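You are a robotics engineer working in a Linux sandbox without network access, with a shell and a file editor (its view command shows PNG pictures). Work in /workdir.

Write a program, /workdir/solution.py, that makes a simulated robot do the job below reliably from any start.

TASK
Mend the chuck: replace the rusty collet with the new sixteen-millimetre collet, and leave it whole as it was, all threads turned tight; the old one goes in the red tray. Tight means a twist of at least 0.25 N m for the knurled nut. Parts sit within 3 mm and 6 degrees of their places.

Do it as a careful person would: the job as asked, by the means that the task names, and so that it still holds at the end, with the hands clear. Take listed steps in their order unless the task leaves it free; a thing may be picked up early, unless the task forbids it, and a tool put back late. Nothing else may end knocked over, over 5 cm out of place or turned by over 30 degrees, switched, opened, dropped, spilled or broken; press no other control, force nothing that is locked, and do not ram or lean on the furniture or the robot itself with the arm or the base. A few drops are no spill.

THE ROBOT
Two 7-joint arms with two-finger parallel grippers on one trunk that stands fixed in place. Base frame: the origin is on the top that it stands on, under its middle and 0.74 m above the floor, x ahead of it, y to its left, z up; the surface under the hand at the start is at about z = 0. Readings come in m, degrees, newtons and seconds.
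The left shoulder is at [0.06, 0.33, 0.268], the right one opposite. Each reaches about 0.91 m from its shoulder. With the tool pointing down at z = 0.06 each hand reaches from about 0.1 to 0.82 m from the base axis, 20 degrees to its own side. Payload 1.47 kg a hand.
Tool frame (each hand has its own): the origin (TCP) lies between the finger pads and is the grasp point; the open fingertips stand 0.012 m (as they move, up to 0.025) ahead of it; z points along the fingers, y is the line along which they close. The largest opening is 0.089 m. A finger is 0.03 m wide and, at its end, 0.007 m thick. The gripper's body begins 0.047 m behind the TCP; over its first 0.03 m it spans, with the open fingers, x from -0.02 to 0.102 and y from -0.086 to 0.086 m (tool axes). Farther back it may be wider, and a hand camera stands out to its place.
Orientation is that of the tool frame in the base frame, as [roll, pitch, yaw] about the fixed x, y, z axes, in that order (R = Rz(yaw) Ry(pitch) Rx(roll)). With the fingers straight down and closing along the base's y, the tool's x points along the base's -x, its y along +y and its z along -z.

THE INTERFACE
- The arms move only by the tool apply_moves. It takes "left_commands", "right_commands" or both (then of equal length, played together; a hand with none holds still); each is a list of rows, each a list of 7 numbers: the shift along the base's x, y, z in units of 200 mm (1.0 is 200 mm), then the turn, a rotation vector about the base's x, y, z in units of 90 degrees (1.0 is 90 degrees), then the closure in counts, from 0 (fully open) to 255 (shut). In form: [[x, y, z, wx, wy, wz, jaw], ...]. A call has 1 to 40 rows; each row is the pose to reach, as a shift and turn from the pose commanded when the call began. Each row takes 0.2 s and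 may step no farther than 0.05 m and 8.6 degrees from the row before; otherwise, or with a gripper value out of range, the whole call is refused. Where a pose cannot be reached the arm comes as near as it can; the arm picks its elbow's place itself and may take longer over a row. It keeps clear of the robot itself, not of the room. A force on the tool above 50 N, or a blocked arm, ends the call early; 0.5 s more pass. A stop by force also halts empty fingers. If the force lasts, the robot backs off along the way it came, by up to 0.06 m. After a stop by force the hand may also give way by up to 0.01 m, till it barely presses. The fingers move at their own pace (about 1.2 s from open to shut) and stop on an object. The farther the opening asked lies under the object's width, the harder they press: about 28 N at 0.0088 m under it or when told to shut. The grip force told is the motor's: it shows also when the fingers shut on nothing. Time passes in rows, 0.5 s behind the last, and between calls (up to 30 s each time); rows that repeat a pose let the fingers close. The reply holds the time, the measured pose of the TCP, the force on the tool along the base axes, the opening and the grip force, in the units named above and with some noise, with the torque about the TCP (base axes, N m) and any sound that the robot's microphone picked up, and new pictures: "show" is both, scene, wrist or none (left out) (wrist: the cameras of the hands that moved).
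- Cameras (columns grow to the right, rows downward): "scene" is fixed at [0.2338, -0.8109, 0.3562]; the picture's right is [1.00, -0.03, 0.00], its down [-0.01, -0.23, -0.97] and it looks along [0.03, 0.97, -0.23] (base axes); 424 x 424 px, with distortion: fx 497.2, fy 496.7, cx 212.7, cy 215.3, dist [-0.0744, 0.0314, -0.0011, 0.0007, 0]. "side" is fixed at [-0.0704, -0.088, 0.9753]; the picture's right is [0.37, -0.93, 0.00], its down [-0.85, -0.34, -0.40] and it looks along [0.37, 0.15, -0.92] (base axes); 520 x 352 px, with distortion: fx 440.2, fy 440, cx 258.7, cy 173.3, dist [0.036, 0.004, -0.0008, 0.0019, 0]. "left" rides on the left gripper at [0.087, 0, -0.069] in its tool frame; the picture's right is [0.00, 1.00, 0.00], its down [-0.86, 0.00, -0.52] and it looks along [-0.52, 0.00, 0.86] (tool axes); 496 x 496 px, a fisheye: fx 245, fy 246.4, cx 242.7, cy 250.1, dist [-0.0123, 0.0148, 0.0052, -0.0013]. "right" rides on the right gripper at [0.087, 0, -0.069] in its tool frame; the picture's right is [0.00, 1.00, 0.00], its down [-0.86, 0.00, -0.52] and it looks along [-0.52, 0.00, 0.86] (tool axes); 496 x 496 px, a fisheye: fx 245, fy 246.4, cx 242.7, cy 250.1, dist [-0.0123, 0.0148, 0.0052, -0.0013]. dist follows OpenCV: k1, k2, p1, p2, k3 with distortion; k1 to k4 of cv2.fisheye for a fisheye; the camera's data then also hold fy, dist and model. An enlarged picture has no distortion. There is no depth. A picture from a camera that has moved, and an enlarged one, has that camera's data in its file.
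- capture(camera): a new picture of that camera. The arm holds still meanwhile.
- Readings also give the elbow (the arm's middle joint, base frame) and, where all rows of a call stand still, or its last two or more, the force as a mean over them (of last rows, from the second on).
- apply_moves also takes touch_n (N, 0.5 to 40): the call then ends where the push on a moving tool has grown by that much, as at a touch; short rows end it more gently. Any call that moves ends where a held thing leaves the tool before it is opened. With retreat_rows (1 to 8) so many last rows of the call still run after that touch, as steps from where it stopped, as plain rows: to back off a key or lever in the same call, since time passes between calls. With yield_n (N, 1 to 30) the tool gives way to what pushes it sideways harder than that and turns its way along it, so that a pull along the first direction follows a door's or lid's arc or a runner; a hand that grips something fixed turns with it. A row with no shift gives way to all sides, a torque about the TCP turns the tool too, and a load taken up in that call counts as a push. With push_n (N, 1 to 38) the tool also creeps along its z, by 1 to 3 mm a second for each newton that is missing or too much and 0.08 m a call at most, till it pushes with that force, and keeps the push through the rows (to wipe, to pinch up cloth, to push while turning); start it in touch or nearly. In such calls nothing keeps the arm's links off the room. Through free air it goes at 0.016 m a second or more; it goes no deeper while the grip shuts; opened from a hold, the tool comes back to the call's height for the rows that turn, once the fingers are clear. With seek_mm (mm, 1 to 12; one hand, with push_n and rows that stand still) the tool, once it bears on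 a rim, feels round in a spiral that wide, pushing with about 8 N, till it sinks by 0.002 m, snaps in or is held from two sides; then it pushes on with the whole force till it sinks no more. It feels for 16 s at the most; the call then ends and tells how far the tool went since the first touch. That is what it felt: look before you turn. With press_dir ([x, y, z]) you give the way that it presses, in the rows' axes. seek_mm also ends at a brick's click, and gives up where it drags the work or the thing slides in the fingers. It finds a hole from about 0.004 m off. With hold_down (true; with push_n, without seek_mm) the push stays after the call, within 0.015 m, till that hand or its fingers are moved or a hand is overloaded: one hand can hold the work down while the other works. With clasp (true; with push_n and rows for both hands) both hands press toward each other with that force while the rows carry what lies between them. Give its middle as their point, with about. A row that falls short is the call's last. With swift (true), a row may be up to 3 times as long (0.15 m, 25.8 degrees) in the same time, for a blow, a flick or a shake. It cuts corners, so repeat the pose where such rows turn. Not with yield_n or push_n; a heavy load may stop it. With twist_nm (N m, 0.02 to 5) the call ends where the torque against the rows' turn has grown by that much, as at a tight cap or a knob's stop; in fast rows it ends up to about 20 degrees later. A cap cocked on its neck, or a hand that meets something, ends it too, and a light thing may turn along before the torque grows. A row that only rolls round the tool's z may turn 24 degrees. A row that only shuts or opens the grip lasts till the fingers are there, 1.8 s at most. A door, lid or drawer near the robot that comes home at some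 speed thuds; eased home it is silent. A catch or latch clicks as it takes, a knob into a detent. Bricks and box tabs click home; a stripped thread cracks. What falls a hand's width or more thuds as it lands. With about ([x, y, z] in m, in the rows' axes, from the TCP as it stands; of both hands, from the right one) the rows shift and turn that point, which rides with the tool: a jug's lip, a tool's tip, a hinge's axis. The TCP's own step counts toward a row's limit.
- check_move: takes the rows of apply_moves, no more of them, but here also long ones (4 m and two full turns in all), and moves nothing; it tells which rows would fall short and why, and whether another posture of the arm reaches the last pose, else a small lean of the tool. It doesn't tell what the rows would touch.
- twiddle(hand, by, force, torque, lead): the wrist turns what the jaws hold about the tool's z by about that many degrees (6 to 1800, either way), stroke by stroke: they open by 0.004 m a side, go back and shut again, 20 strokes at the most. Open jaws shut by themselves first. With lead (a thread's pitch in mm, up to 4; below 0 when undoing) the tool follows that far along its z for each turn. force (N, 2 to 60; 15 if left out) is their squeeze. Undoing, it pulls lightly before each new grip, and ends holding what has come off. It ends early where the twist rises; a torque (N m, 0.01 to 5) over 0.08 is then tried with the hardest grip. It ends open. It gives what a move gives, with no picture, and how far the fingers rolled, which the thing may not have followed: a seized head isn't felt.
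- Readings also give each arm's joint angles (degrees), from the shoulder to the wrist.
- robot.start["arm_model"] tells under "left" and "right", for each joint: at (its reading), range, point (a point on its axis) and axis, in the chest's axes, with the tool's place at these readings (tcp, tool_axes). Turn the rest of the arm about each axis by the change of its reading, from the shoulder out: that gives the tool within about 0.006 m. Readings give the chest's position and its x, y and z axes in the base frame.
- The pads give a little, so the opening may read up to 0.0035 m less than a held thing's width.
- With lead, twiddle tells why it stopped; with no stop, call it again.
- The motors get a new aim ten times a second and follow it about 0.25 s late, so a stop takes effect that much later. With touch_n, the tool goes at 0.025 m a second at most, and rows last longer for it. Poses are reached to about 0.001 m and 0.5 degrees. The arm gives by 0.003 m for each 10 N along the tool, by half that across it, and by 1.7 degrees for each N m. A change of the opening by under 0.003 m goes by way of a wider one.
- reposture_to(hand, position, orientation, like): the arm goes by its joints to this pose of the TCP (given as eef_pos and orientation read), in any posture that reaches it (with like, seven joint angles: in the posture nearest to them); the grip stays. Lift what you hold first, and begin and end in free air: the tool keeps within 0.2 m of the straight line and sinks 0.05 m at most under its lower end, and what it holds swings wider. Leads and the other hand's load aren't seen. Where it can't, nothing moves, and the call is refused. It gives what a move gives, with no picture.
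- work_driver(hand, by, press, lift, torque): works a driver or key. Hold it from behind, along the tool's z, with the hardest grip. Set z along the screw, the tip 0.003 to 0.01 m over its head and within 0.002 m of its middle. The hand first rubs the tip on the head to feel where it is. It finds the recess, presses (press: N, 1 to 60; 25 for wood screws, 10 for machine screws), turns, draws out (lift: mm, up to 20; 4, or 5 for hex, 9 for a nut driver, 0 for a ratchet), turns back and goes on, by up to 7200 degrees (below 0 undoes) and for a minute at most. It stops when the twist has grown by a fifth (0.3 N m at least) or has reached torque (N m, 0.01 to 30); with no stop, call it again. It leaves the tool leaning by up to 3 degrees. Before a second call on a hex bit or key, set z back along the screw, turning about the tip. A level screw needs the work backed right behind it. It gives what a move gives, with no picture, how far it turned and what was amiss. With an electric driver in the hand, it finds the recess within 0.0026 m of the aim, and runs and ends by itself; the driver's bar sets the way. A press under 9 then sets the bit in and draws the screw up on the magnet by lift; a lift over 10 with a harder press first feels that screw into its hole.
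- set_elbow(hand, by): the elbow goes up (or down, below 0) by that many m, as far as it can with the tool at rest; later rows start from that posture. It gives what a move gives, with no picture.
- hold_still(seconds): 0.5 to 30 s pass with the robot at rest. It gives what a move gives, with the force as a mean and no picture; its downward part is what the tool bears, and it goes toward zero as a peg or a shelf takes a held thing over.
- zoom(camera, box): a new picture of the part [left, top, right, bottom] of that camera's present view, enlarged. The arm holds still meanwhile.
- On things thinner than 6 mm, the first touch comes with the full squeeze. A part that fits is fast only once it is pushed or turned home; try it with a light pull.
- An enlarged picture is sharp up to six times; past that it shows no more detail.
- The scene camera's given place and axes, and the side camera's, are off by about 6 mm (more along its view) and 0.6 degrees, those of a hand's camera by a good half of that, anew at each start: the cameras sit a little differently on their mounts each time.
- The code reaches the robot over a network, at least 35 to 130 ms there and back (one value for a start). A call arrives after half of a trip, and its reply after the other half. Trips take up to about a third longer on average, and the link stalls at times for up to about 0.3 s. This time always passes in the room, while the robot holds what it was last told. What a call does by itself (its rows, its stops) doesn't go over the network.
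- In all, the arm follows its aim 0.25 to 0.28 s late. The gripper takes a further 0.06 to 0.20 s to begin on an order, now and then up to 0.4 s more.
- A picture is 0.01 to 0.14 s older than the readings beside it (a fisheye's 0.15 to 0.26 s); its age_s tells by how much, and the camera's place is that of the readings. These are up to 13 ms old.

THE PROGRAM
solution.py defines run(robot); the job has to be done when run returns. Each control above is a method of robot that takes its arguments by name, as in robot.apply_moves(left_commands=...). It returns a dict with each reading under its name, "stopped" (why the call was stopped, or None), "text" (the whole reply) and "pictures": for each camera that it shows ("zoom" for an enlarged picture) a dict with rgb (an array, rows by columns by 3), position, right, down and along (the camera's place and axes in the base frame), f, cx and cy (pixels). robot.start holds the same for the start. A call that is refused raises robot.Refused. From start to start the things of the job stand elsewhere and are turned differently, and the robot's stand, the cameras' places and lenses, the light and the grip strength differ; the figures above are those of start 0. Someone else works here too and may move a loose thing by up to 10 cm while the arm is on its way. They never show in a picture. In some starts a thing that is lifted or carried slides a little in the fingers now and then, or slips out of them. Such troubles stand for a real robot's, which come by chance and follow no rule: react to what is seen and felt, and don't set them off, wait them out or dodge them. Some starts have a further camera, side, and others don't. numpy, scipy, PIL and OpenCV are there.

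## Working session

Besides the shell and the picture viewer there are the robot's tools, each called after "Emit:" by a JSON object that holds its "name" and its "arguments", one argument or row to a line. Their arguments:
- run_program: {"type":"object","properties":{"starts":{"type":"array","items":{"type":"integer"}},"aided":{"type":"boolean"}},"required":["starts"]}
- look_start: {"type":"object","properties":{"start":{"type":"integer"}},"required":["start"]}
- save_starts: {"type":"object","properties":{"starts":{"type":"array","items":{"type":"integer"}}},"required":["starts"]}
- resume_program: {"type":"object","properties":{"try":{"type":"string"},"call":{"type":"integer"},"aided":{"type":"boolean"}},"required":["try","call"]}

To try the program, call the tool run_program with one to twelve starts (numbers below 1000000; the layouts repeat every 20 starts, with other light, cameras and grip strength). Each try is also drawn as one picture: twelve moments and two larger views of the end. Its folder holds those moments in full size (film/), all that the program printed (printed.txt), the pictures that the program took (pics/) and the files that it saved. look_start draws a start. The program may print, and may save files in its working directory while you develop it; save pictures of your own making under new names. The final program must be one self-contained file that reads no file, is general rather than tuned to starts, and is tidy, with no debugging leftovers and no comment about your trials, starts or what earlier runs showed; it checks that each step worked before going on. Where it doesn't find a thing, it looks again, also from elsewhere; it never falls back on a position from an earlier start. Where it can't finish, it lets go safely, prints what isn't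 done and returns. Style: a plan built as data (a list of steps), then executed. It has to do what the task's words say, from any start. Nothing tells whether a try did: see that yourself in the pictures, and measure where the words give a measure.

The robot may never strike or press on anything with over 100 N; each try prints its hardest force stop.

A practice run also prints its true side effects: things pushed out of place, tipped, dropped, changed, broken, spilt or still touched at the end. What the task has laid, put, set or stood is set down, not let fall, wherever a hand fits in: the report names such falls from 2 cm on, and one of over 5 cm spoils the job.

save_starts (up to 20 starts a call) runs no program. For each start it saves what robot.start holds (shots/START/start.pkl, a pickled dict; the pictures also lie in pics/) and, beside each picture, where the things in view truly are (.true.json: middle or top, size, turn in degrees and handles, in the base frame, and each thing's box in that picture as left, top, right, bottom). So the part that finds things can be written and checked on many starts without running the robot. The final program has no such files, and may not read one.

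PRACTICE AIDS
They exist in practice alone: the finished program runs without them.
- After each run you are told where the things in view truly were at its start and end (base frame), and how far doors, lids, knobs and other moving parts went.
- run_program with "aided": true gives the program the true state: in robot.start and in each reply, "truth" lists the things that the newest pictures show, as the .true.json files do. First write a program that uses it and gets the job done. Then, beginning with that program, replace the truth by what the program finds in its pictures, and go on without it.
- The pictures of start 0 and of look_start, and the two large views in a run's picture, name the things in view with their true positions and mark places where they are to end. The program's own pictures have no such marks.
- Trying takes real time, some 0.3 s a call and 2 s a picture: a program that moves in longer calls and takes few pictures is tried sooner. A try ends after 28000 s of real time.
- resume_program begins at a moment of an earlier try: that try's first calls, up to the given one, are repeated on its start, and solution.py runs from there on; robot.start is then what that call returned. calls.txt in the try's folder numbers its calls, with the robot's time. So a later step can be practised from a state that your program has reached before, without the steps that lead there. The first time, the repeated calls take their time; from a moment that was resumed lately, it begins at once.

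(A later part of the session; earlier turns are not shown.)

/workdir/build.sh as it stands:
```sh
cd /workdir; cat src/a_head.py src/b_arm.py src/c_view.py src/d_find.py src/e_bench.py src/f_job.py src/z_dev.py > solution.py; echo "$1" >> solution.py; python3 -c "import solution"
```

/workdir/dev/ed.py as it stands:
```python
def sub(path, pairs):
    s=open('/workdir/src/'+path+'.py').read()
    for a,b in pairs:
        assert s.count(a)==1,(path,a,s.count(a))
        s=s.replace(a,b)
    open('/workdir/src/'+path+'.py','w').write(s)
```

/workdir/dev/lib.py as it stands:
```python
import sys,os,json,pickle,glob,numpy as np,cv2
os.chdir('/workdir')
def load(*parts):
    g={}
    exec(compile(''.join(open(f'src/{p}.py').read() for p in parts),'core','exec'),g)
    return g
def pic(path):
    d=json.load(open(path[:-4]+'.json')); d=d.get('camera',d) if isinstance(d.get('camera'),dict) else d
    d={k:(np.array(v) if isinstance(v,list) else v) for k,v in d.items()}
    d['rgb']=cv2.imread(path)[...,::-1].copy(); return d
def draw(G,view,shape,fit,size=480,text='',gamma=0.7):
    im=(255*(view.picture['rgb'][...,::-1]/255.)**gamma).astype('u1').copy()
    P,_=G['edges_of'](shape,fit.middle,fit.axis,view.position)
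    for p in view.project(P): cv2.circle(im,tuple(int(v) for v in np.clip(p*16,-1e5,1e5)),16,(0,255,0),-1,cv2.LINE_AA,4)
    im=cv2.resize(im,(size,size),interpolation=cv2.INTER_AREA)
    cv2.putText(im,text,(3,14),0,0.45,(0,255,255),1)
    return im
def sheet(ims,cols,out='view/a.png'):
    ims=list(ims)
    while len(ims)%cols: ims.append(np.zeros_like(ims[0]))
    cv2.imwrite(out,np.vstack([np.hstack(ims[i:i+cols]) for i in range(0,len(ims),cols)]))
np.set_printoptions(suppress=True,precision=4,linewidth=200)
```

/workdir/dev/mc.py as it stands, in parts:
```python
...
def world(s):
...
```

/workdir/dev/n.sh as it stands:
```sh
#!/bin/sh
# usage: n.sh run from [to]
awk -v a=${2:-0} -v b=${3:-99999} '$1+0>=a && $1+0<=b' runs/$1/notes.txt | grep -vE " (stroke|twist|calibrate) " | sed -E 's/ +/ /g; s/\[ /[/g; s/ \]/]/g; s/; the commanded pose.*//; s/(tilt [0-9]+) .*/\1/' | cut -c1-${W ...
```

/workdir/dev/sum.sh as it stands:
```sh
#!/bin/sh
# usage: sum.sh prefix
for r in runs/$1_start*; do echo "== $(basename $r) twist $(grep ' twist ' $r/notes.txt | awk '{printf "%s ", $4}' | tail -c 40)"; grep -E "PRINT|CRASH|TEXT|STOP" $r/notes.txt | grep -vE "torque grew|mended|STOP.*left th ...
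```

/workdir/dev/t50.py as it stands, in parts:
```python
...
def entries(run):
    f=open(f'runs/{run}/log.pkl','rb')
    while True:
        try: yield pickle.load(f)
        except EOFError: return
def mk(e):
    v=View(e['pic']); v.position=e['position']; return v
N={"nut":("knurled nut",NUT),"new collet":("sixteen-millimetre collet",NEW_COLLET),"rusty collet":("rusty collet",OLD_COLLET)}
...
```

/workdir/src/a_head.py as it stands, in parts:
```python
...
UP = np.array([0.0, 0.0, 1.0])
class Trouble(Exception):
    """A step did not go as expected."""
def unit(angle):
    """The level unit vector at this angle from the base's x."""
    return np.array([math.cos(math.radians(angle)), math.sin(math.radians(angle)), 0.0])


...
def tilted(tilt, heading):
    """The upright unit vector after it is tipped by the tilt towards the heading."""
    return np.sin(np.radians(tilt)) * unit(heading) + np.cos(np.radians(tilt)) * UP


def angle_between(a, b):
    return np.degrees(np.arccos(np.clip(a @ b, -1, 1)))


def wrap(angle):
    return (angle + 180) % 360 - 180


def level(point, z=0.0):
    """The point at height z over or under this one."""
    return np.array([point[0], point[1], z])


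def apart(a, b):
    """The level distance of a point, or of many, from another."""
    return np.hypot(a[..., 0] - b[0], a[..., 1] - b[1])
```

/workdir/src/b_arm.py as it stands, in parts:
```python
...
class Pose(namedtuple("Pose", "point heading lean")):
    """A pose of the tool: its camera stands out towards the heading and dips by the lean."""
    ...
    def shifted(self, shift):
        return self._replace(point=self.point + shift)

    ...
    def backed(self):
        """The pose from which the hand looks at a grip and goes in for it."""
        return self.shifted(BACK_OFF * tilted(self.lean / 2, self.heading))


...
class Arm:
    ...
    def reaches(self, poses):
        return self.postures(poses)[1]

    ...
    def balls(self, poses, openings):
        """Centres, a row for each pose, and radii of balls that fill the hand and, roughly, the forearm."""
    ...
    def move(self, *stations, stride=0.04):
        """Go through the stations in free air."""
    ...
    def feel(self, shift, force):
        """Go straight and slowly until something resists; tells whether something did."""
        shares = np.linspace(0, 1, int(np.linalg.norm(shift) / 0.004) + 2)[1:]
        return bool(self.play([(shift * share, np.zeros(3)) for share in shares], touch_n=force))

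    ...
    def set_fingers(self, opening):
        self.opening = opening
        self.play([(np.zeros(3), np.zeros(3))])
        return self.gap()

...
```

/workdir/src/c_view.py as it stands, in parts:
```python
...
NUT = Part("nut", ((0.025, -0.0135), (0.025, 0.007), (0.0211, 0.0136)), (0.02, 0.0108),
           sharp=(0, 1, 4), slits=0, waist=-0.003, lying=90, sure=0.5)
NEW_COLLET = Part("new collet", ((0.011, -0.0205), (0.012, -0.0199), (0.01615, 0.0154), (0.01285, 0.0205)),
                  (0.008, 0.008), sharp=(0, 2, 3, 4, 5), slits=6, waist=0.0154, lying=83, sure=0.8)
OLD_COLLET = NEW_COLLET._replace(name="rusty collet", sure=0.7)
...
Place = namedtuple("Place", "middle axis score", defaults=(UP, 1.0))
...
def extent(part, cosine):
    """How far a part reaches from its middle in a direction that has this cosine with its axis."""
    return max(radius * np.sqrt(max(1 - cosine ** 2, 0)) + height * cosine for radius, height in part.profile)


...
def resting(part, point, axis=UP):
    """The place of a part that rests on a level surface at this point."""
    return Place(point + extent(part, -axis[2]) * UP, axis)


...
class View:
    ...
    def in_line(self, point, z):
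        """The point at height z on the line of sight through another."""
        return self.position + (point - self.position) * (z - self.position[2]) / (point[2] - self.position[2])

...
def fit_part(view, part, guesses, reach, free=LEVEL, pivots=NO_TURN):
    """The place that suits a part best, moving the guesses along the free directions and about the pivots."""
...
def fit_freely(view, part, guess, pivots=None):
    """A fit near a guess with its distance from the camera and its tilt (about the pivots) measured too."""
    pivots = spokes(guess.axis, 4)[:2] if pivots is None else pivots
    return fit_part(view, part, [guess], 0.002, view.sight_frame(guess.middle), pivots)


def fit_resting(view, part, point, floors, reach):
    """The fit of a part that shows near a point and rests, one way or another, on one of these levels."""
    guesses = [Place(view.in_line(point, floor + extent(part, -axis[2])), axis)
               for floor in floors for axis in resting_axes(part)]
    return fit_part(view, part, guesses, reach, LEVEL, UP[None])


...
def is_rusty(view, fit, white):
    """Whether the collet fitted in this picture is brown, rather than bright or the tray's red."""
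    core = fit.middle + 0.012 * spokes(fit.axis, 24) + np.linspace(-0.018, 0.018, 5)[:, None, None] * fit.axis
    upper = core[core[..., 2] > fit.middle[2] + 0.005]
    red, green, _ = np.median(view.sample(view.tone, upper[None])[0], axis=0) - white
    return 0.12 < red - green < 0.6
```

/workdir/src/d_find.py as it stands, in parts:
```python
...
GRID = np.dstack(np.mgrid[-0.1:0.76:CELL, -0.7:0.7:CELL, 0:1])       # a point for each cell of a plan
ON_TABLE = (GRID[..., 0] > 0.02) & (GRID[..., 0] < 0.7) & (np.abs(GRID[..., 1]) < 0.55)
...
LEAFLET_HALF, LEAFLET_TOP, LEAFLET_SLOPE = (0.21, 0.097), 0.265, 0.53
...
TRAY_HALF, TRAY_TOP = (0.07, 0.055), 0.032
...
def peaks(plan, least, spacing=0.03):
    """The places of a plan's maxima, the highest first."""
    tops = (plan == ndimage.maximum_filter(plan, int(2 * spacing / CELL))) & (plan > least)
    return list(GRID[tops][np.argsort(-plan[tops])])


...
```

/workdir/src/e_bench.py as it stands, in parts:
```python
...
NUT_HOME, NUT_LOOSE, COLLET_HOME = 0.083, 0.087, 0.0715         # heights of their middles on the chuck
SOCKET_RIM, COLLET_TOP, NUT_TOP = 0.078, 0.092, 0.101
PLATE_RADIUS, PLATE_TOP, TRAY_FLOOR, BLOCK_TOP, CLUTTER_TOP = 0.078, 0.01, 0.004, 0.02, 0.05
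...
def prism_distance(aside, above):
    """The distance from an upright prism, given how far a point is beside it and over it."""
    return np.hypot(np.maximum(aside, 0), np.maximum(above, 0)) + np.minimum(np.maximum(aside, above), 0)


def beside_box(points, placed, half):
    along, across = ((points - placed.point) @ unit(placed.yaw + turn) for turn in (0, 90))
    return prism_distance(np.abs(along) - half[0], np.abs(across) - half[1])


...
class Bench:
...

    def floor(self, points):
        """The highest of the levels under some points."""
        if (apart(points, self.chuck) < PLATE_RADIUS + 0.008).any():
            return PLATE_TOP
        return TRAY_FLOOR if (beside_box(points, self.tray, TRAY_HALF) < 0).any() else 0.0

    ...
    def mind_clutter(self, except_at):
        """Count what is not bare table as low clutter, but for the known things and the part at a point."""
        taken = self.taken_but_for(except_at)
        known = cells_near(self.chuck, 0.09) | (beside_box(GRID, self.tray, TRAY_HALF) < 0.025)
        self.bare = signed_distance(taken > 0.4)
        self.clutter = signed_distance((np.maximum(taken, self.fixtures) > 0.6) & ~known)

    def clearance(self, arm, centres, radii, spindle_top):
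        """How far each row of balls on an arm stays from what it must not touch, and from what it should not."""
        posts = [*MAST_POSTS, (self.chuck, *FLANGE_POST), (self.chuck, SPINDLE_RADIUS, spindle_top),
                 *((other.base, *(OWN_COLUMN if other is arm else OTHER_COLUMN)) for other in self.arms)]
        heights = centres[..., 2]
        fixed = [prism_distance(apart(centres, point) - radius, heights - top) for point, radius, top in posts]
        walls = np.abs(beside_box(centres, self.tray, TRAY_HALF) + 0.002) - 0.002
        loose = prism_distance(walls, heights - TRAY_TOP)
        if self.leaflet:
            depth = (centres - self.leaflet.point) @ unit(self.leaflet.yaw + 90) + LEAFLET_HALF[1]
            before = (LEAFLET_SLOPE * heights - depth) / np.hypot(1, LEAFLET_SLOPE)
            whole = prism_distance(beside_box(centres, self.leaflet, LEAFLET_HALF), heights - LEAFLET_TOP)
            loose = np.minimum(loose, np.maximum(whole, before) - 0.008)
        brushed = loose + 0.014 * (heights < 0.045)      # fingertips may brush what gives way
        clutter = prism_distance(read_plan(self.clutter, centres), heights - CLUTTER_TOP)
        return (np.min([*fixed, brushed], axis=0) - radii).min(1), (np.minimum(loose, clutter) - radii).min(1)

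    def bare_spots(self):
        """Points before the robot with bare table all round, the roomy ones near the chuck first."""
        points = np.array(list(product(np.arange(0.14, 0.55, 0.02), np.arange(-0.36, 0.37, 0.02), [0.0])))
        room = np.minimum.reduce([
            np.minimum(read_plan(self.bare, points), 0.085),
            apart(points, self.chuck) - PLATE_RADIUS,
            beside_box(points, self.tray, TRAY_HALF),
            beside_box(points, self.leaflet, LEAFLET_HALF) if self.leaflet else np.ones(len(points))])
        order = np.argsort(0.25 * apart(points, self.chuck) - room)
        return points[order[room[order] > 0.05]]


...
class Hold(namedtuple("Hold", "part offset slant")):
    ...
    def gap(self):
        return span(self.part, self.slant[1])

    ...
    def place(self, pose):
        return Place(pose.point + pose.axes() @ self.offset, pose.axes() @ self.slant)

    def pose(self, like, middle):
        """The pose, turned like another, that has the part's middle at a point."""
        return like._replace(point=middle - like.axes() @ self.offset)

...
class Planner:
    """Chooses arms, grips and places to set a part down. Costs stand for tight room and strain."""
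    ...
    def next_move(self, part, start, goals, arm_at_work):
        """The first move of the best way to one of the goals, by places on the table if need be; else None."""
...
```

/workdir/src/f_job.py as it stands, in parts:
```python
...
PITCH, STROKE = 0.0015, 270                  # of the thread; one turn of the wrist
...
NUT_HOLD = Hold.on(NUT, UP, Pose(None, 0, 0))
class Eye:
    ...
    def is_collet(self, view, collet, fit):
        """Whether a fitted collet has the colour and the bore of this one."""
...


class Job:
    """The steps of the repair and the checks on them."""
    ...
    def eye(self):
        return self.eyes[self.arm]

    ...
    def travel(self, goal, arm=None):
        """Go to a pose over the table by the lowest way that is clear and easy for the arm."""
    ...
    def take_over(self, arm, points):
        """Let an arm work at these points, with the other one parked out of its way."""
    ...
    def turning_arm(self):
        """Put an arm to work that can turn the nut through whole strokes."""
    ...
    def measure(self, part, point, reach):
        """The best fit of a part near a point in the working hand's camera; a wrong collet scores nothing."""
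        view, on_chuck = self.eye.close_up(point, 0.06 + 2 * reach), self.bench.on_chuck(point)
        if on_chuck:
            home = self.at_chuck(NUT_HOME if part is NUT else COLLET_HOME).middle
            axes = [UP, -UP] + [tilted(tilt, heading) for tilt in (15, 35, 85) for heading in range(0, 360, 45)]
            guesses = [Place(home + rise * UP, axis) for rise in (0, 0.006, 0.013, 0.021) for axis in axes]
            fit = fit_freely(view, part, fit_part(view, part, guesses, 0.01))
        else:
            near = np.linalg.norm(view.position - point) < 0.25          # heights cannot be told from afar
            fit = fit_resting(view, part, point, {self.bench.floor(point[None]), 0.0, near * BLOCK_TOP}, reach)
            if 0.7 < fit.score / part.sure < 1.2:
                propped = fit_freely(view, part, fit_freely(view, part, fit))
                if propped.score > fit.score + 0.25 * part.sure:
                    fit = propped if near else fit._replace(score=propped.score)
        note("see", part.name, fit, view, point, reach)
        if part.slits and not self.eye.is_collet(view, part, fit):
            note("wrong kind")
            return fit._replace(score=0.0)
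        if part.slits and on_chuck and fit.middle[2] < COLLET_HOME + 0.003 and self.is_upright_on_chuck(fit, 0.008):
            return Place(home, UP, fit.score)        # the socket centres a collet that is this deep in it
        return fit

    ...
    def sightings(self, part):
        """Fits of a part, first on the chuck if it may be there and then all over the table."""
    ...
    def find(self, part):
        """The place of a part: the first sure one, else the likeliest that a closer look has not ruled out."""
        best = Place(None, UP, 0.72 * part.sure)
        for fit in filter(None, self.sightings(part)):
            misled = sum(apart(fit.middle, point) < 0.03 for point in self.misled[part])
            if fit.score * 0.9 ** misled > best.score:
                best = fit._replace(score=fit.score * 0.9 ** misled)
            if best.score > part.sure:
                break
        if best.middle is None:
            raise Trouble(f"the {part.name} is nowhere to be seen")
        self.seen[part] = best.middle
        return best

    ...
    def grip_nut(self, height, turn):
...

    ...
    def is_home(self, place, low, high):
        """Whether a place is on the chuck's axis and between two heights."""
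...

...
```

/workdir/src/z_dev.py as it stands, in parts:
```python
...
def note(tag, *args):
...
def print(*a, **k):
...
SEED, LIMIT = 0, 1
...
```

View /workdir/view/a.png

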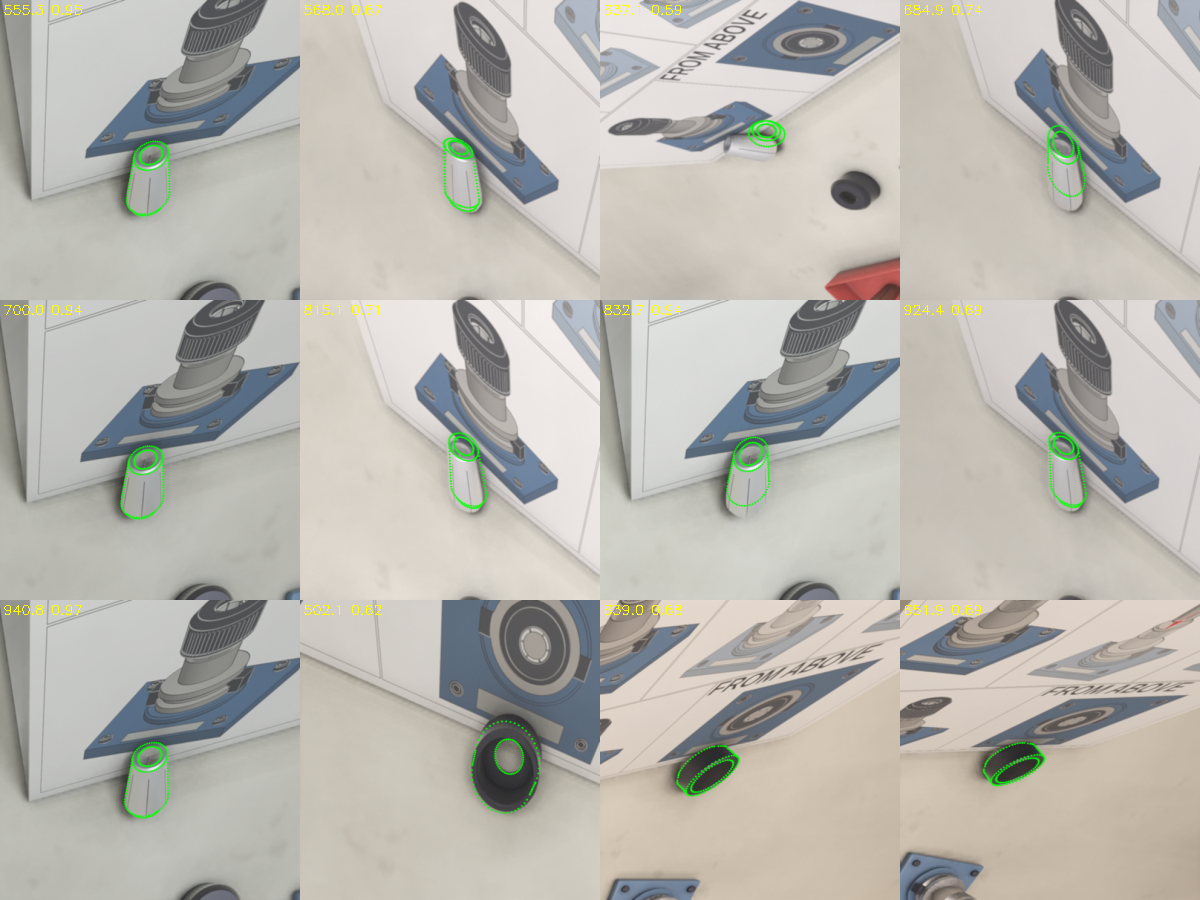

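```bash
cd /workdir; python3 - <<'E'
import sys; sys.path.insert(0,'dev')
from ed import sub
sub('c_view',[
('''def has_wide_bore(view, fit):''','''def fit_propped(view, part, point, floor, reach, resting_fit):
    """The fit of a part that shows near a point and may lean on something."""
    axes = [tilted(tilt, heading) for tilt in (30, 55, 125, 150) for heading in range(0, 360, 30)]
    guesses = [Place(view.in_line(point, floor + extent(part, -axis[2])), axis) for axis in axes]
    starts = fit_part(view, part, guesses, reach), fit_freely(view, part, resting_fit)
    return max((fit_freely(view, part, start) for start in starts), key=lambda fit: fit.score)


def has_wide_bore(view, fit):'''),
])
sub('d_find',[
('''    return peaks(clearness / (1''','''    return peaks(ON_TABLE * clearness / (1'''),
('''(np.abs(GRID[..., 1]) < 0.55)''','''(np.abs(GRID[..., 1]) < 0.56)'''),
])
sub('f_job',[
('''            fit = fit_resting(view, part, point, {self.bench.floor(point[None]), 0.0, near * BLOCK_TOP}, reach)
            if 0.7 < fit.score / part.sure < 1.2:
                propped = fit_freely(view, part, fit_freely(view, part, fit))
                if propped.score > fit.score + 0.25 * part.sure:
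                    fit = propped if near else fit._replace(score=propped.score)
''','''            floor = self.bench.floor(point[None])
            fit = fit_resting(view, part, point, {floor, 0.0, near * BLOCK_TOP}, reach)
            if 0.45 < fit.score / part.sure < 1.2:
                middle, axis, score = fit_propped(view, part, point, floor, reach, fit)
                if score > max(fit.score + 0.25 * part.sure, part.sure):
                    fit = Place(middle if near else view.in_line(middle, floor + extent(part, -axis[2])), axis, score)
'''),
('''    def unscrew(self, height):
        """Turn the nut back until a light pull lifts it."""
        arm = self.turning_arm()
        self.grip_nut(height, -STROKE / 2)
        for _ in range(10):
            rise''','''    def nut_comes_off(self):
        """Whether a light pull lifts the gripped nut."""
        if not self.arm.feel(0.012 * UP, 7):
            self.hold = NUT_HOLD
        return self.hold

    def unscrew(self, place):
        """Turn the nut back until it is free."""
        arm, height = self.turning_arm(), place.middle[2]
        self.grip_nut(height, -STROKE / 2)
        if not self.is_home(place, 0, NUT_LOOSE - 0.002) and self.nut_comes_off():
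            return
        for _ in range(10):
            rise'''),
('''            if rise < 0.001 and not arm.feel(0.012 * UP, 7):
                self.hold = NUT_HOLD
                return
''','''            if rise < 0.001 and self.nut_comes_off():
                return
'''),
('self.unscrew(place.middle[2])','self.unscrew(place)'),
])
E
cat > dev/t51.py <<'E'
import sys; sys.path.insert(0,'/workdir/dev')
from t50 import *
import multiprocessing as mp
cv2.setNumThreads(1)
def job(run):
    out=[]; seen=set()
    for e in entries(run):
        if e['tag']!='see': continue
        tn,part=N[e['name']]; point,reach=e['extra'][:2]; fit=Place(*e['fit'])
        if point[2]>0.06 or not 0.45<fit.score/part.sure<1.2: continue
        key=(e['name'],tuple(np.round(point[:2]*30)),tuple(np.round(e['position']*10)))
        if key in seen or abs(point[1])>0.56: continue
        seen.add(key); v=mk(e); f=fit_propped(v,part,point,0.0,reach,fit); t=e['truth'].get(tn)
        acc=f.score>max(fit.score+0.25*part.sure,part.sure)
        ok=part is NUT or (is_rusty(v,f,e['white'])==(part is OLD_COLLET) and (abs(f.axis[2])<0.8 or has_wide_bore(v,f)))
        d=np.linalg.norm(f.middle-t['centre']) if t else 9
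        out.append((run,e['time'],e['name'],round(fit.score,2),round(f.score,2),acc and ok,round(d,3),np.round(f.middle,2),round(angle_between(f.axis,UP)),t and t['tilt']))
    return out
runs=[os.path.basename(r) for r in sorted(glob.glob('runs/0[34][02789]_start*')) if os.path.exists(r+'/log.pkl') and os.path.basename(r)[:3] in ('038','040','042')]
with mp.Pool(4) as p: res=sum(p.map(job,runs,1),[])
print(len(res),'tested; true',sum(r[6]<0.03 for r in res))
for r in res:
    if r[5]: print(*r)
E
nproc; time python3 dev/t51.py
```

```text
2
249 tested; true 70
040_start4 146.9 nut 0.42 0.63 True 0.009 [ 0.35 -0.05  0.01] 26 24
042_start4 555.3 new collet 0.44 0.95 True 0.004 [0.47 0.08 0.02] 136 134
042_start61 171.8 rusty collet 0.43 0.77 True 0.027 [0.4  0.02 0.04] 175 82
042_start63 639.0 nut 0.47 0.68 True 0.005 [ 0.49 -0.09  0.02] 146 145
042_start63 651.9 nut 0.47 0.69 True 0.008 [ 0.49 -0.1   0.02] 146 145
042_start63 944.3 nut 0.31 0.61 True 0.0 [ 0.5  -0.09  0.02] 145 145
real	6m4.038s
user	11m50.362s
sys	0m5.179s
```

```bash
cd /workdir; cat > dev/t52.py <<'E'
import sys; sys.path.insert(0,'/workdir/dev')
from mc import *
for s in map(int,sys.argv[1:]):
  try: arms,b,T=world(s)
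  except KeyError: continue
  P=Planner(b); L=b.leaflet; d=L.yaw+90; out=[]
  for part,axis,depth,name in ((NEW_COLLET,-tilted(46,d),-0.099,'ci'),(NEW_COLLET,tilted(40,d),-0.099,'cu'),(NUT,-tilted(35,d+180),-0.107,'ni'),(NUT,tilted(35,d+180),-0.107,'nu'),(NUT,-UP,-0.122,'nf'),(NUT,tilted(90,d+90),-0.115,'nl'),(NEW_COLLET,tilted(83,d+90),-0.107,'cl'),(NEW_COLLET,tilted(83,d),-0.117,'cd')):
    r=name+':'
    for along in (-0.13,0,0.13):
        p=L.point+depth*unit(d)+along*unit(L.yaw); place=resting(part,p,axis)
        b.mind_clutter(p); goal=Place(level(b.chuck,COLLET_HOME if part.slits else NUT_LOOSE))
        m=P.next_move(part,place,[goal],arms[0])
        r+='X ' if not m else f"{m.arm.side[0]}{wrap(m.grip.pose.heading-d):.0f}/{m.grip.pose.lean:.0f}={m.cost:.2f} "
    out.append(r)
  print(s,*out,flush=True)
E
python3 dev/t52.py 3 4 0 9
```

```text
3 ci:l0/-35=0.15 r0/-35=0.15 r0/-28=0.15  cu:l0/-35=0.16 r0/-35=0.17 r0/-28=0.17  ni:l0/-35=0.24 r0/-35=0.24 r0/-28=0.24  nu:l-0/-35=0.04 r-0/-35=0.04 r-0/-28=0.05  nf:r-20/-56=0.17 r164/35=0.17 r15/-56=0.16  nl:r-180/0=0.14 l-180/0=0.13 r0/-28=0.14  cl:r-180/0=0.16 l-180/0=0.15 r0/-28=0.16  cd:r-180/0=0.15 l-180/0=0.14 l-180/0=0.15 
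4 ci:r0/-49=0.15 r0/-35=0.15 r-180/14=0.17  cu:l0/-35=0.16 r0/-35=0.16 r0/-28=0.17  ni:r0/-35=0.24 r0/-35=0.23 r-180/14=0.26  nu:r0/-35=0.05 r0/-35=0.04 r-180/14=0.06  nf:r-12/-63=0.16 r173/35=0.16 r128/35=0.20  nl:r-180/0=0.13 r-180/7=0.14 r-180/14=0.15  cl:r-180/0=0.15 l-180/0=0.15 r-180/14=0.16  cd:r-180/0=0.14 l-180/0=0.14 r-180/14=0.16 
0 ci:l0/-42=0.15 r0/-49=0.15 r-180/0=0.15  cu:l0/-42=0.16 r0/-42=0.17 r0/-42=0.16  ni:l0/-35=0.23 r-180/0=0.24 r-180/0=0.24  nu:l0/-35=0.04 r0/-35=0.05 r-180/0=0.05  nf:l136/35=0.19 r6/-63=0.16 r-15/-56=0.16  nl:r-180/0=0.14 r-180/0=0.13 r-180/0=0.13  cl:r-180/0=0.16 r-180/0=0.15 r-180/0=0.14  cd:r-180/0=0.16 r-180/0=0.15 r-180/0=0.14 
Still running in the background as job /tmp/bash_jobs.1000/f6ce9b5569eb (pid 9663).
```

```bash
cd /workdir; kill -- -$(cat /tmp/bash_jobs.1000/f6ce9b5569eb/pid) 2>/dev/null; cat >> src/z_dev.py <<'E'
WEDGE = ()
_carry = Job.carry
_wedged = {}
def _wedge(job, goals):
    part, arm, L = job.hold.part, job.arm, job.bench.leaflet
    if part.name in WEDGE and part not in _wedged and L and goals()[0].middle[2] > 0.06:
        _wedged[part] = 1
        rng = np.random.default_rng(int(abs(job.link.reply["time"]) * 10) + SEED); d = L.yaw + 90
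        arm.move(arm.pose().shifted(0.03 * UP), stride=0.02)
        for _ in range(300):
            p = L.point + rng.uniform(-0.108, -0.095) * unit(d) + rng.uniform(-0.17, 0.17) * unit(L.yaw) + rng.uniform(0.04, 0.055) * UP
            pose = job.hold.pose(Pose(p, d + rng.uniform(-25, 25), rng.uniform(-60, -30)), p)
            firm, soft = job.bench.clearance(arm, *arm.balls([pose], 0.07), NUT_TOP)
            if arm.reaches([pose, pose.backed()]).all() and firm[0] > -0.005 and p[1] < 0.15:
                job.take_over(arm, [p]); job.travel(pose.backed()); arm.feel(pose.point - arm.pose().point, 3)
                arm.set_fingers(arm.gap() + 0.016); note("INJECTED wedge", part.name, pose)
                raise Trouble("the held thing left the tool")
    return _carry(job, goals)
Job.carry = _wedge
E
sh build.sh "PATIENCE=900; WEDGE=('nut','new collet'); SEED=1"
```

```text
(no output)
```

Emit:
{"name": "run_program", "arguments": {
  "starts": [63,65,66,67,69,70],
  "aided": true
}}

```text
start 63: the program ran to its end; ended at 494 s after 249 calls; force stops 0; side effects: none; picture: runs/043_start63/film.png
truly, at the start (base frame, m): sixteen-millimetre collet middle [0.37, -0.264, 0.021], turned 97.0 degrees; knurled nut middle [0.305, -0.11, 0.083], turned -90.0 degrees; rusty collet middle [0.305, -0.11, 0.072], turned -90.0 degrees; red tray top [0.291, 0.152, 0.004], turned -113.0 degrees; collet leaflet middle [0.583, 0.03, 0.133], turned -79.0 degrees; scrap tray middle [0.291, 0.152, 0.016], turned -113.0 degrees; ten-millimetre collet middle [0.206, -0.293, 0.029], turned -55.0 degrees; four-millimetre collet middle [0.189, -0.242, 0.029], turned -72.0 degrees; collet block middle [0.202, -0.294, 0.01], turned -72.0 degrees
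truly, at the end (base frame, m): sixteen-millimetre collet middle [0.305, -0.11, 0.072], turned -120.0 degrees; knurled nut middle [0.305, -0.11, 0.082], turned -75.0 degrees; rusty collet middle [0.288, 0.156, 0.025], turned -69.0 degrees; red tray top [0.291, 0.152, 0.004], turned -113.0 degrees; four-millimetre collet middle [0.189, -0.242, 0.029], turned -72.0 degrees; ten-millimetre collet middle [0.206, -0.293, 0.029], turned -55.0 degrees; scrap tray middle [0.291, 0.152, 0.016], turned -113.0 degrees; collet block middle [0.202, -0.294, 0.01], turned -72.0 degrees
The chuck is mended.

start 65: the program ran to its end; ended at 614 s after 300 calls; force stops 0; side effects: none; picture: runs/043_start65/film.png
truly, at the start (base frame, m): sixteen-millimetre collet middle [0.372, -0.219, 0.021], turned -20.0 degrees; knurled nut middle [0.305, -0.11, 0.083], turned -90.0 degrees; rusty collet middle [0.305, -0.11, 0.072], turned -90.0 degrees; red tray top [0.324, 0.296, 0.004], turned -84.0 degrees; four-millimetre collet middle [0.188, -0.204, 0.029], turned -80.0 degrees; ten-millimetre collet middle [0.197, -0.257, 0.029], turned -63.0 degrees; collet leaflet middle [0.596, -0.022, 0.133], turned -84.0 degrees; collet block middle [0.193, -0.258, 0.01], turned -80.0 degrees; scrap tray middle [0.324, 0.296, 0.016], turned -84.0 degrees
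truly, at the end (base frame, m): sixteen-millimetre collet middle [0.305, -0.109, 0.072], turned 131.0 degrees; knurled nut middle [0.305, -0.11, 0.082], turned -170.0 degrees; rusty collet middle [0.325, 0.279, 0.025], turned -39.0 degrees; red tray top [0.324, 0.296, 0.004], turned -84.0 degrees; scrap tray middle [0.324, 0.296, 0.016], turned -84.0 degrees; ten-millimetre collet middle [0.197, -0.257, 0.029], turned -63.0 degrees; four-millimetre collet middle [0.188, -0.204, 0.029], turned -80.0 degrees; collet leaflet middle [0.602, -0.021, 0.133], turned -84.0 degrees; collet block middle [0.193, -0.258, 0.01], turned -80.0 degrees
The chuck is mended.

start 66: the program ran to its end; ended at 522 s after 264 calls; force stops 0; side effects: none; picture: runs/043_start66/film.png
truly, at the start (base frame, m): sixteen-millimetre collet middle [0.161, -0.137, 0.021], turned -47.0 degrees; knurled nut middle [0.305, -0.11, 0.083], turned -90.0 degrees; rusty collet middle [0.305, -0.11, 0.072], turned -90.0 degrees; red tray top [0.199, 0.216, 0.004], turned -64.0 degrees; collet leaflet middle [0.534, 0.082, 0.133], turned -75.0 degrees; four-millimetre collet middle [0.365, -0.27, 0.029], turned -60.0 degrees; ten-millimetre collet middle [0.392, -0.317, 0.029], turned -43.0 degrees; collet block middle [0.389, -0.319, 0.01], turned -60.0 degrees
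truly, at the end (base frame, m): sixteen-millimetre collet middle [0.305, -0.11, 0.072], turned 55.0 degrees; knurled nut middle [0.305, -0.11, 0.082], turned -70.0 degrees; rusty collet middle [0.196, 0.216, 0.025], turned -132.0 degrees; red tray top [0.199, 0.216, 0.004], turned -64.0 degrees; four-millimetre collet middle [0.365, -0.27, 0.029], turned -60.0 degrees; collet leaflet middle [0.534, 0.082, 0.133], turned -75.0 degrees; ten-millimetre collet middle [0.392, -0.317, 0.029], turned -43.0 degrees; collet block middle [0.389, -0.319, 0.01], turned -60.0 degrees
The chuck is mended.

start 67: the program ran to its end; ended at 470 s after 246 calls; force stops 0; side effects: none; picture: runs/043_start67/film.png
truly, at the start (base frame, m): sixteen-millimetre collet middle [0.26, -0.06, 0.021], turned 82.0 degrees; knurled nut middle [0.255, -0.16, 0.083], turned -90.0 degrees; rusty collet middle [0.255, -0.16, 0.072], turned -90.0 degrees; red tray top [0.221, 0.242, 0.004], turned -54.0 degrees; collet leaflet middle [0.518, -0.013, 0.133], turned -95.0 degrees; four-millimetre collet middle [0.294, -0.299, 0.029], turned -103.0 degrees; ten-millimetre collet middle [0.282, -0.352, 0.029], turned -86.0 degrees; collet block middle [0.279, -0.351, 0.01], turned -103.0 degrees
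truly, at the end (base frame, m): sixteen-millimetre collet middle [0.255, -0.16, 0.072], turned 11.0 degrees; knurled nut middle [0.255, -0.16, 0.082], turned -18.0 degrees; rusty collet middle [0.221, 0.249, 0.025], turned -133.0 degrees; red tray top [0.221, 0.242, 0.004], turned -54.0 degrees; four-millimetre collet middle [0.294, -0.299, 0.029], turned -103.0 degrees; collet leaflet middle [0.519, -0.013, 0.133], turned -95.0 degrees; ten-millimetre collet middle [0.282, -0.352, 0.029], turned -86.0 degrees; scrap tray middle [0.221, 0.242, 0.016], turned -54.0 degrees; collet block middle [0.279, -0.351, 0.01], turned -103.0 degrees
The chuck is mended.

start 69: the program ran to its end; ended at 451 s after 235 calls; force stops 0; side effects: none; picture: runs/043_start69/film.png
truly, at the start (base frame, m): sixteen-millimetre collet middle [0.242, -0.295, 0.021], turned -84.0 degrees; knurled nut middle [0.255, -0.01, 0.083], turned -90.0 degrees; rusty collet middle [0.255, -0.01, 0.072], turned -90.0 degrees; red tray top [0.356, 0.336, 0.004], turned -58.0 degrees; four-millimetre collet middle [0.371, -0.139, 0.029], turned -116.0 degrees; ten-millimetre collet middle [0.347, -0.187, 0.029], turned -99.0 degrees; collet leaflet middle [0.555, -0.034, 0.133], turned -85.0 degrees; collet block middle [0.344, -0.186, 0.01], turned -116.0 degrees; scrap tray middle [0.356, 0.336, 0.016], turned -58.0 degrees
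truly, at the end (base frame, m): sixteen-millimetre collet middle [0.255, -0.009, 0.072], turned 59.0 degrees; knurled nut middle [0.255, -0.01, 0.082], turned 26.0 degrees; rusty collet middle [0.362, 0.346, 0.025], turned -27.0 degrees; red tray top [0.356, 0.336, 0.004], turned -58.0 degrees; ten-millimetre collet middle [0.347, -0.187, 0.029], turned -99.0 degrees; four-millimetre collet middle [0.371, -0.139, 0.029], turned -116.0 degrees; collet block middle [0.344, -0.186, 0.01], turned -116.0 degrees; collet leaflet middle [0.561, -0.034, 0.133], turned -85.0 degrees
The chuck is mended.

start 70: the program ran to its end; ended at 537 s after 275 calls; force stops 0; side effects: none; picture: runs/043_start70/film.png
truly, at the start (base frame, m): sixteen-millimetre collet middle [0.39, -0.062, 0.021], turned -61.0 degrees; knurled nut middle [0.305, -0.01, 0.083], turned -90.0 degrees; rusty collet middle [0.305, -0.01, 0.072], turned -90.0 degrees; red tray top [0.226, 0.406, 0.004], turned -125.0 degrees; four-millimetre collet middle [0.332, -0.136, 0.029], turned -104.0 degrees; ten-millimetre collet middle [0.319, -0.189, 0.029], turned -87.0 degrees; collet leaflet middle [0.547, 0.087, 0.133], turned -89.0 degrees; collet block middle [0.315, -0.188, 0.01], turned -104.0 degrees; scrap tray middle [0.226, 0.406, 0.016], turned -125.0 degrees
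truly, at the end (base frame, m): sixteen-millimetre collet middle [0.305, -0.009, 0.072], turned -69.0 degrees; knurled nut middle [0.305, -0.01, 0.082], turned -68.0 degrees; rusty collet middle [0.222, 0.409, 0.025], turned -10.0 degrees; red tray top [0.226, 0.406, 0.004], turned -125.0 degrees; collet leaflet middle [0.547, 0.087, 0.133], turned -89.0 degrees; ten-millimetre collet middle [0.319, -0.189, 0.029], turned -87.0 degrees; four-millimetre collet middle [0.332, -0.136, 0.029], turned -104.0 degrees; collet block middle [0.315, -0.188, 0.01], turned -104.0 degrees
The chuck is mended.
```

```bash
cd /workdir; sh dev/sum.sh 043 | grep -v "left the tool"; for r in runs/043_start*; do echo $r; awk '/INJECTED/{f=1} f&&/ move /{print prev; print; f=0} / see /{prev=$0}' $r/notes.txt | sed -E 's/ +/ /g; s/(tilt [0-9]+) .*/\1/' | cut -c1-120; done
```

```text
== 043_start63 twist 0.1 0.26 0.38 0.48 0.61 
282.1 l seat the new collet in the chuck: the new collet has left the fingers.
== 043_start65 twist 0.18 0.19 0.32 0.39 0.55 0.67 
411.4 l put the nut on its thread: the nut has left the fingers.
506.2 l TEXT ['left hand out of reach, approached as far as the arm can: row 1 (row 1: joint 5, 7 at its end (1 is at the shoulder
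== 043_start66 twist 0.16 0.28 0.31 0.46 0.51 0.68 
314.3 r put the nut on its thread: no hand gets at the nut.
325.4 r put the nut on its thread: no hand gets at the nut.
335.1 r put the nut on its thread: no hand gets at the nut.
345.1 r put the nut on its thread: no hand gets at the nut.
== 043_start67 twist 0.13 0.17 0.27 0.32 0.41 0.52 0.53 
== 043_start69 twist  0.28 0.4 0.35 0.17 0.2 0.12 -0.04 0.44 
== 043_start70 twist 0.19 0.32 0.3 0.49 0.58 0.78 
205.4 l seat the new collet in the chuck: the fingers closed to 0.000 m, not on the new collet.
340.6 l put the nut on its thread: no hand gets at the nut.
353.1 l put the nut on its thread: no hand gets at the nut.
runs/043_start63
249.4 l see new collet [ 0.3528 -0.0271 0.0143] ax [ 0.83 -0.54 0.12] s 0.89 err [-1.2 -0.1 -0.7] tilt 82
249.4 l move left [ 0.3776 -0.0432 0.0404] h-33 l21 [ 0.3046 -0.1119 0.0715] ax [0. 0. 1.] s 1.00 True
347.8 l see nut [0.4634 0.0693 0.0266] ax [-0.65 0.05 0.75] s 0.58 err [-1.6 -1.7 -0.4] tilt 41
347.8 l move left [0.4561 0.0699 0.0403] h355 l-28 [ 0.3046 -0.1119 0.087 ] ax [0. 0. 1.] s 1.00 True
runs/043_start65
217.8 r see new collet [ 0.4944 -0.1253 0.0143] ax [-0.98 0.16 0.12] s 0.81 err [ 0.4 -3.3 -0.7] tilt 82
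217.8 r move right [ 0.4643 -0.1205 0.0315] h171 l21 [ 0.305 -0.1103 0.0715] ax [0. 0. 1.] s 1.00 True
318.3 r see nut [0.4676 0.132 0.025 ] ax [-1. 0.05 0. ] s 0.53 err [-9.4 -4. -2. ] tilt 45
318.3 r move right [0.4511 0.1329 0.0334] h357 l-56 [ 0.305 -0.1103 0.087 ] ax [0. 0. 1.] s 1.00 True
runs/043_start66
212.5 r see new collet [0.4072 0.0315 0.0167] ax [-0.97 -0.23 -0.04] s 1.00 err [ 1.2 -1.5 1.7] tilt 82
212.5 r move right [0.3757 0.024 0.0297] h-167 l28 [ 0.305 -0.1095 0.0715] ax [0. 0. 1.] s 1.00 True
353.6 r see nut [ 0.4194 -0.1055 0.0136] ax [ 0. 0. -1.] s 0.76 err [ 0.4 -0.5 -0.4] tilt 180
353.6 r move right [ 0.4198 -0.1182 0.0373] h92 l-56 [ 0.28 -0.36 0.025] ax [-0. -1. 0.] s 1.00 False
runs/043_start67
233.3 l see new collet [0.3807 0.1085 0.0143] ax [-0.99 0.02 0.12] s 1.13 err [-0.3 -3.5 -0.7] tilt 82
233.3 l move left [0.3501 0.109 0.0315] h179 l21 [ 0.2538 -0.1614 0.0715] ax [0. 0. 1.] s 1.00 True
339.6 l see nut [ 0.4071 -0.0911 0.0281] ax [-0.76 0.21 0.61] s 0.65 err [-0.9 -2.1 0.1] tilt 54
339.6 l move right [ 0.3983 -0.0887 0.0363] h345 l-49 [ 0.2538 -0.1614 0.087 ] ax [0. 0. 1.] s 1.00 True
runs/043_start69
208.6 r see new collet [ 0.4132 -0.0566 0.0143] ax [-0.99 0.02 0.12] s 1.02 err [-0.8 -0.6 -0.7] tilt 82
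208.6 r move right [ 0.3979 -0.0564 0.0315] h179 l0 [0.38 0.06 0.0143] ax [0. 0.99 0.12] s 1.00 False
324.3 l see nut [ 0.4568 -0.0252 0.0278] ax [-0.76 -0.07 0.65] s 0.64 err [1.8 2.8 0.8] tilt 49
324.3 l move left [ 0.4476 -0.026 0.0359] h5 l-49 [ 0.2534 -0.0109 0.087 ] ax [0. 0. 1.] s 1.00 True
runs/043_start70
256.5 l see new collet [0.4291 0.0727 0.0205] ax [0. 0. 1.] s 1.10 err [ 2.1 0.7 -0.5] tilt 0
256.5 l move left [0.4291 0.0727 0.0527] h-170 l0 [ 0.3065 -0.0094 0.0715] ax [0. 0. 1.] s 1.00 True
366.1 l see nut [0.3884 0.1366 0.0136] ax [ 0. 0. -1.] s 0.67 err [ 1.4 0.6 -0.4] tilt 180
366.1 l move left [0.3885 0.1493 0.0273] h-90 l-56 [0.32 0.26 0.025] ax [-0.71 -0.71 0. ] s 1.00 False
```

```bash
cd /workdir; sh dev/n.sh 043_start66 305 354 | grep -vE " (step|points) " | cut -c1-110| head -14; echo; sh dev/n.sh 043_start70 330 367 | grep -vE " (step|points) " | cut -c1-110 | head -12; echo; sh dev/n.sh 043_start65 405 520 | grep -E "move|lower|TEXT|hand" | cut -c1-120; awk '$1>470 && $1<520' runs/043_start65/joints.txt | awk 'NR%2==0' | cut -c1-110
```

```text
306.2 r INJECTED wedge nut [0.4655 -0.0749 0.0594] h33 l-37
306.2 r PRINT Could not put the nut on its thread: the held thing left the tool.
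314.3 r see nut [0.5068 -0.0768 0.0251] ax [0.27 -0.96 -0.01] s 0.67 err [87.8 28.2 11.1] tilt 180
314.3 r PRINT Could not put the nut on its thread: no hand gets at the nut.
325.4 r see nut [0.5074 -0.0761 0.025] ax [-0.28 0.96 0.] s 0.69 err [88.4 28.9 11.] tilt 180
325.4 r PRINT Could not put the nut on its thread: no hand gets at the nut.
335.1 r see nut [0.508 -0.0759 0.025] ax [-0.29 0.96 0.] s 0.69 err [89. 29.1 11.] tilt 180
335.1 r PRINT Could not put the nut on its thread: no hand gets at the nut.
345.1 r see nut [0.5077 -0.0761 0.025] ax [-0.28 0.96 0.] s 0.69 err [88.7 28.9 11.] tilt 180
345.1 r PRINT Could not put the nut on its thread: no hand gets at the nut.
353.6 r see nut [0.5073 -0.0759 0.025] ax [-0.29 0.96 0.] s 0.69 err [88.3 29.1 11.] tilt 180
353.6 r see nut [0.4194 -0.1055 0.0136] ax [0. 0. -1.] s 0.76 err [0.4 -0.5 -0.4] tilt 180
353.6 r move right [0.4198 -0.1182 0.0373] h92 l-56 [0.28 -0.36 0.025] ax [-0. -1. 0.] s 1.00 False

330.1 r INJECTED wedge nut [0.4344 0.1278 0.0521] h-13 l-44
330.1 r PRINT Could not put the nut on its thread: the held thing left the tool.
340.6 l see nut [0.458 0.1274 0.026] ax [-0.87 -0.49 0.08] s 0.58 err [71. -8.6 12.] tilt 180
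340.6 l PRINT Could not put the nut on its thread: no hand gets at the nut.
353.1 l see nut [0.458 0.1276 0.026] ax [-0.87 -0.49 0.08] s 0.58 err [71. -8.4 12.] tilt 180
353.1 l PRINT Could not put the nut on its thread: no hand gets at the nut.
366.1 l see nut [0.4576 0.1257 0.0254] ax [0.87 0.49 -0.07] s 0.53 err [70.6 -10.3 11.4] tilt 180
366.1 l see nut [0.3779 -0.0556 0.025] ax [-0.93 0.36 0.] s 0.22 err [-9.1 -191.6 11.] tilt 180
366.1 l see nut [0.3884 0.1366 0.0136] ax [0. 0. -1.] s 0.67 err [1.4 0.6 -0.4] tilt 180
366.1 l move left [0.3885 0.1493 0.0273] h-90 l-56 [0.32 0.26 0.025] ax [-0.71 -0.71 0.] s 1.00 False

408.1 l in hand nut [0.3993 0.0367 0.0635] ax [-0. 1. 0.02] s 0.62 err [-0.7 -2.3 0.5] tilt 89
411.4 l STOP stopped in row 7 (left hand): the held thing left the tool
411.4 l lower [0. 0.0016 0.0184] 27.2 [0.3 -0.4 0.8]
418.7 l move left [0.4039 0.0664 0.0352] h-82 l35 [0.3 0.06 0.025] ax [1. 0. 0.] s 1.00 False
434.2 l move left [0.3912 0.0719 0.0273] h24 l-56 [0.34 0.06 0.025] ax [1. 0. 0.] s 1.00 False
471.9 l in hand nut [0.3415 0.0559 0.063] ax [1. -0. 0.01] s 0.58 err [2.5 -2.1 -1.] tilt 89
476.9 l lower [-0.001 0.0011 -0.001] 34.4007 [0.5 0.2 -2.]
479.4 l move left [0.3541 0.06 0.0374] h0 l35 [0.3045 -0.1116 0.087] ax [0. 0. 1.] s 1.00 True
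505.1 l in hand nut [0.3022 -0.116 0.1287] ax [-0.01 0.02 1.] s 0.76 err [-0.8 -2. 1.7] tilt 1
506.2 l TEXT ['left hand out of reach, approached as far as the arm can: row 1 (row 1: joint 5, 7 at its end (1 is at th
509.9 l lower [0.0002 -0.0002 0.005] -56.0015 [-0.5 -0.5 -1.3]
473.2 l apply [0.324 0.062 0.08 ] [-180.   34. -180.] [101 -10 -49 156 -81  34 -56] [0.1  0.34 0.56]
476.9 l apply [0.323 0.063 0.039] [-180.   34.  180.] [100   4 -49 154 -89  23 -43] [0.09 0.27 0.56]
479.4 l apply [0.312 0.062 0.083] [180.  34. 180.] [100 -12 -46 157 -79  36 -57] [0.1  0.35 0.56]
487.3 l apply [0.354 0.062 0.113] [-180.   35.  -43.] [ 83  32 -47 106  16  88 -15] [0.12 0.15 0.5 ]
491.0 l apply [0.365 0.064 0.08 ] [180.  35.   0.] [ 76  34 -51 111  38  86   6] [0.15 0.15 0.49]
495.9 l apply [0.352 0.064 0.038] [180.  35.   0.] [ 76  38 -49 114  42  81   3] [0.14 0.14 0.48]
498.4 l apply [0.351 0.064 0.076] [-180.   35.    0.] [ 78  33 -51 114  38  84   6] [0.14 0.16 0.49]
505.1 l apply [ 0.296 -0.103  0.142] [-179.  -56.  -61.] [  42    0   19  140 -176   17  176] [0.09 0.28 0.56]
508.4 l apply [ 0.298 -0.096  0.114] [-179.  -56.  -61.] [  18    5   42  143 -175   23  172] [0.11 0.28 0.56]
511.0 l apply [ 0.3   -0.098  0.106] [-179.  -56.  -61.] [  18    7   42  142 -174   24  170] [0.12 0.27 0.55]
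516.3 l apply [ 0.288 -0.084  0.379] [-179.  -56.  -61.] [-65  48 134 143 -78  34  56] [0.17 0.49 0.49]
```

```bash
cd /workdir; python3 - <<'E'
import sys; sys.path.insert(0,'dev')
from ed import sub
sub('e_bench',[
('''        walls = np.abs(beside_box(centres, self.tray, TRAY_HALF) + 0.002) - 0.002
        loose = prism_distance(walls, heights - TRAY_TOP)
        if self.leaflet:
            depth = (centres - self.leaflet.point) @ unit(self.leaflet.yaw + 90) + LEAFLET_HALF[1]
            before = (LEAFLET_SLOPE * heights - depth) / np.hypot(1, LEAFLET_SLOPE)
            whole = prism_distance(beside_box(centres, self.leaflet, LEAFLET_HALF), heights - LEAFLET_TOP)
            loose = np.minimum(loose, np.maximum(whole, before) - 0.008)
''','''        walls = np.abs(beside_box(centres, self.tray, TRAY_HALF) + 0.002) - 0.002
        loose = np.minimum(prism_distance(walls, heights - TRAY_TOP), self.off_leaflet(centres) - 0.008)
'''),
('''    def floor(self, points):''','''    def off_leaflet(self, points):
        """How far points are outside the leaflet's easel."""
        if not self.leaflet:
            return np.ones(points.shape[:-1])
        heights, depths = points[..., 2], (points - self.leaflet.point) @ unit(self.leaflet.yaw + 90) + LEAFLET_HALF[1]
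        before = (LEAFLET_SLOPE * heights - depths) / np.hypot(1, LEAFLET_SLOPE)
        return np.maximum(before, prism_distance(beside_box(points, self.leaflet, LEAFLET_HALF), heights - LEAFLET_TOP))

    def floor(self, points):'''),
('''            beside_box(points, self.leaflet, LEAFLET_HALF) if self.leaflet else np.ones(len(points))])''',
'''            self.off_leaflet(points) - 0.02])'''),
])
sub('f_job',[
('''        if part.slits and not self.eye.is_collet(view, part, fit):
''','''        printed = self.bench.off_leaflet(fit.middle) < -0.005
        if printed or part.slits and not self.eye.is_collet(view, part, fit):
'''),
('''in the working hand's camera; a wrong collet scores nothing."""''','''in the working hand's camera; a look-alike scores nothing."""'''),
('''        best = Place(None, UP, 0.72 * part.sure)
        for fit in filter(None, self.sightings(part)):
            misled = sum(apart(fit.middle, point) < 0.03 for point in self.misled[part])
            if fit.score * 0.9 ** misled > best.score:
                best = fit._replace(score=fit.score * 0.9 ** misled)
            if best.score > part.sure:
                break
        if best.middle is None:
''','''        best, best_trust = None, 0.0
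        for fit in filter(None, self.sightings(part)):
            trust = fit.score * 0.8 ** sum(apart(fit.middle, point) < 0.03 for point in self.misled[part])
            if fit.score > 0.72 * part.sure and trust > best_trust:
                best, best_trust = fit, trust
            if best_trust > part.sure:
                break
        if not best:
'''),
])
E
sh build.sh "PATIENCE=1000; INJECT=0.5; SEED=9; LIMIT=1"; awk 'length>120{print FILENAME": "FNR": "length}' src/[a-f]*.py | head
```

```text
(no output)
```

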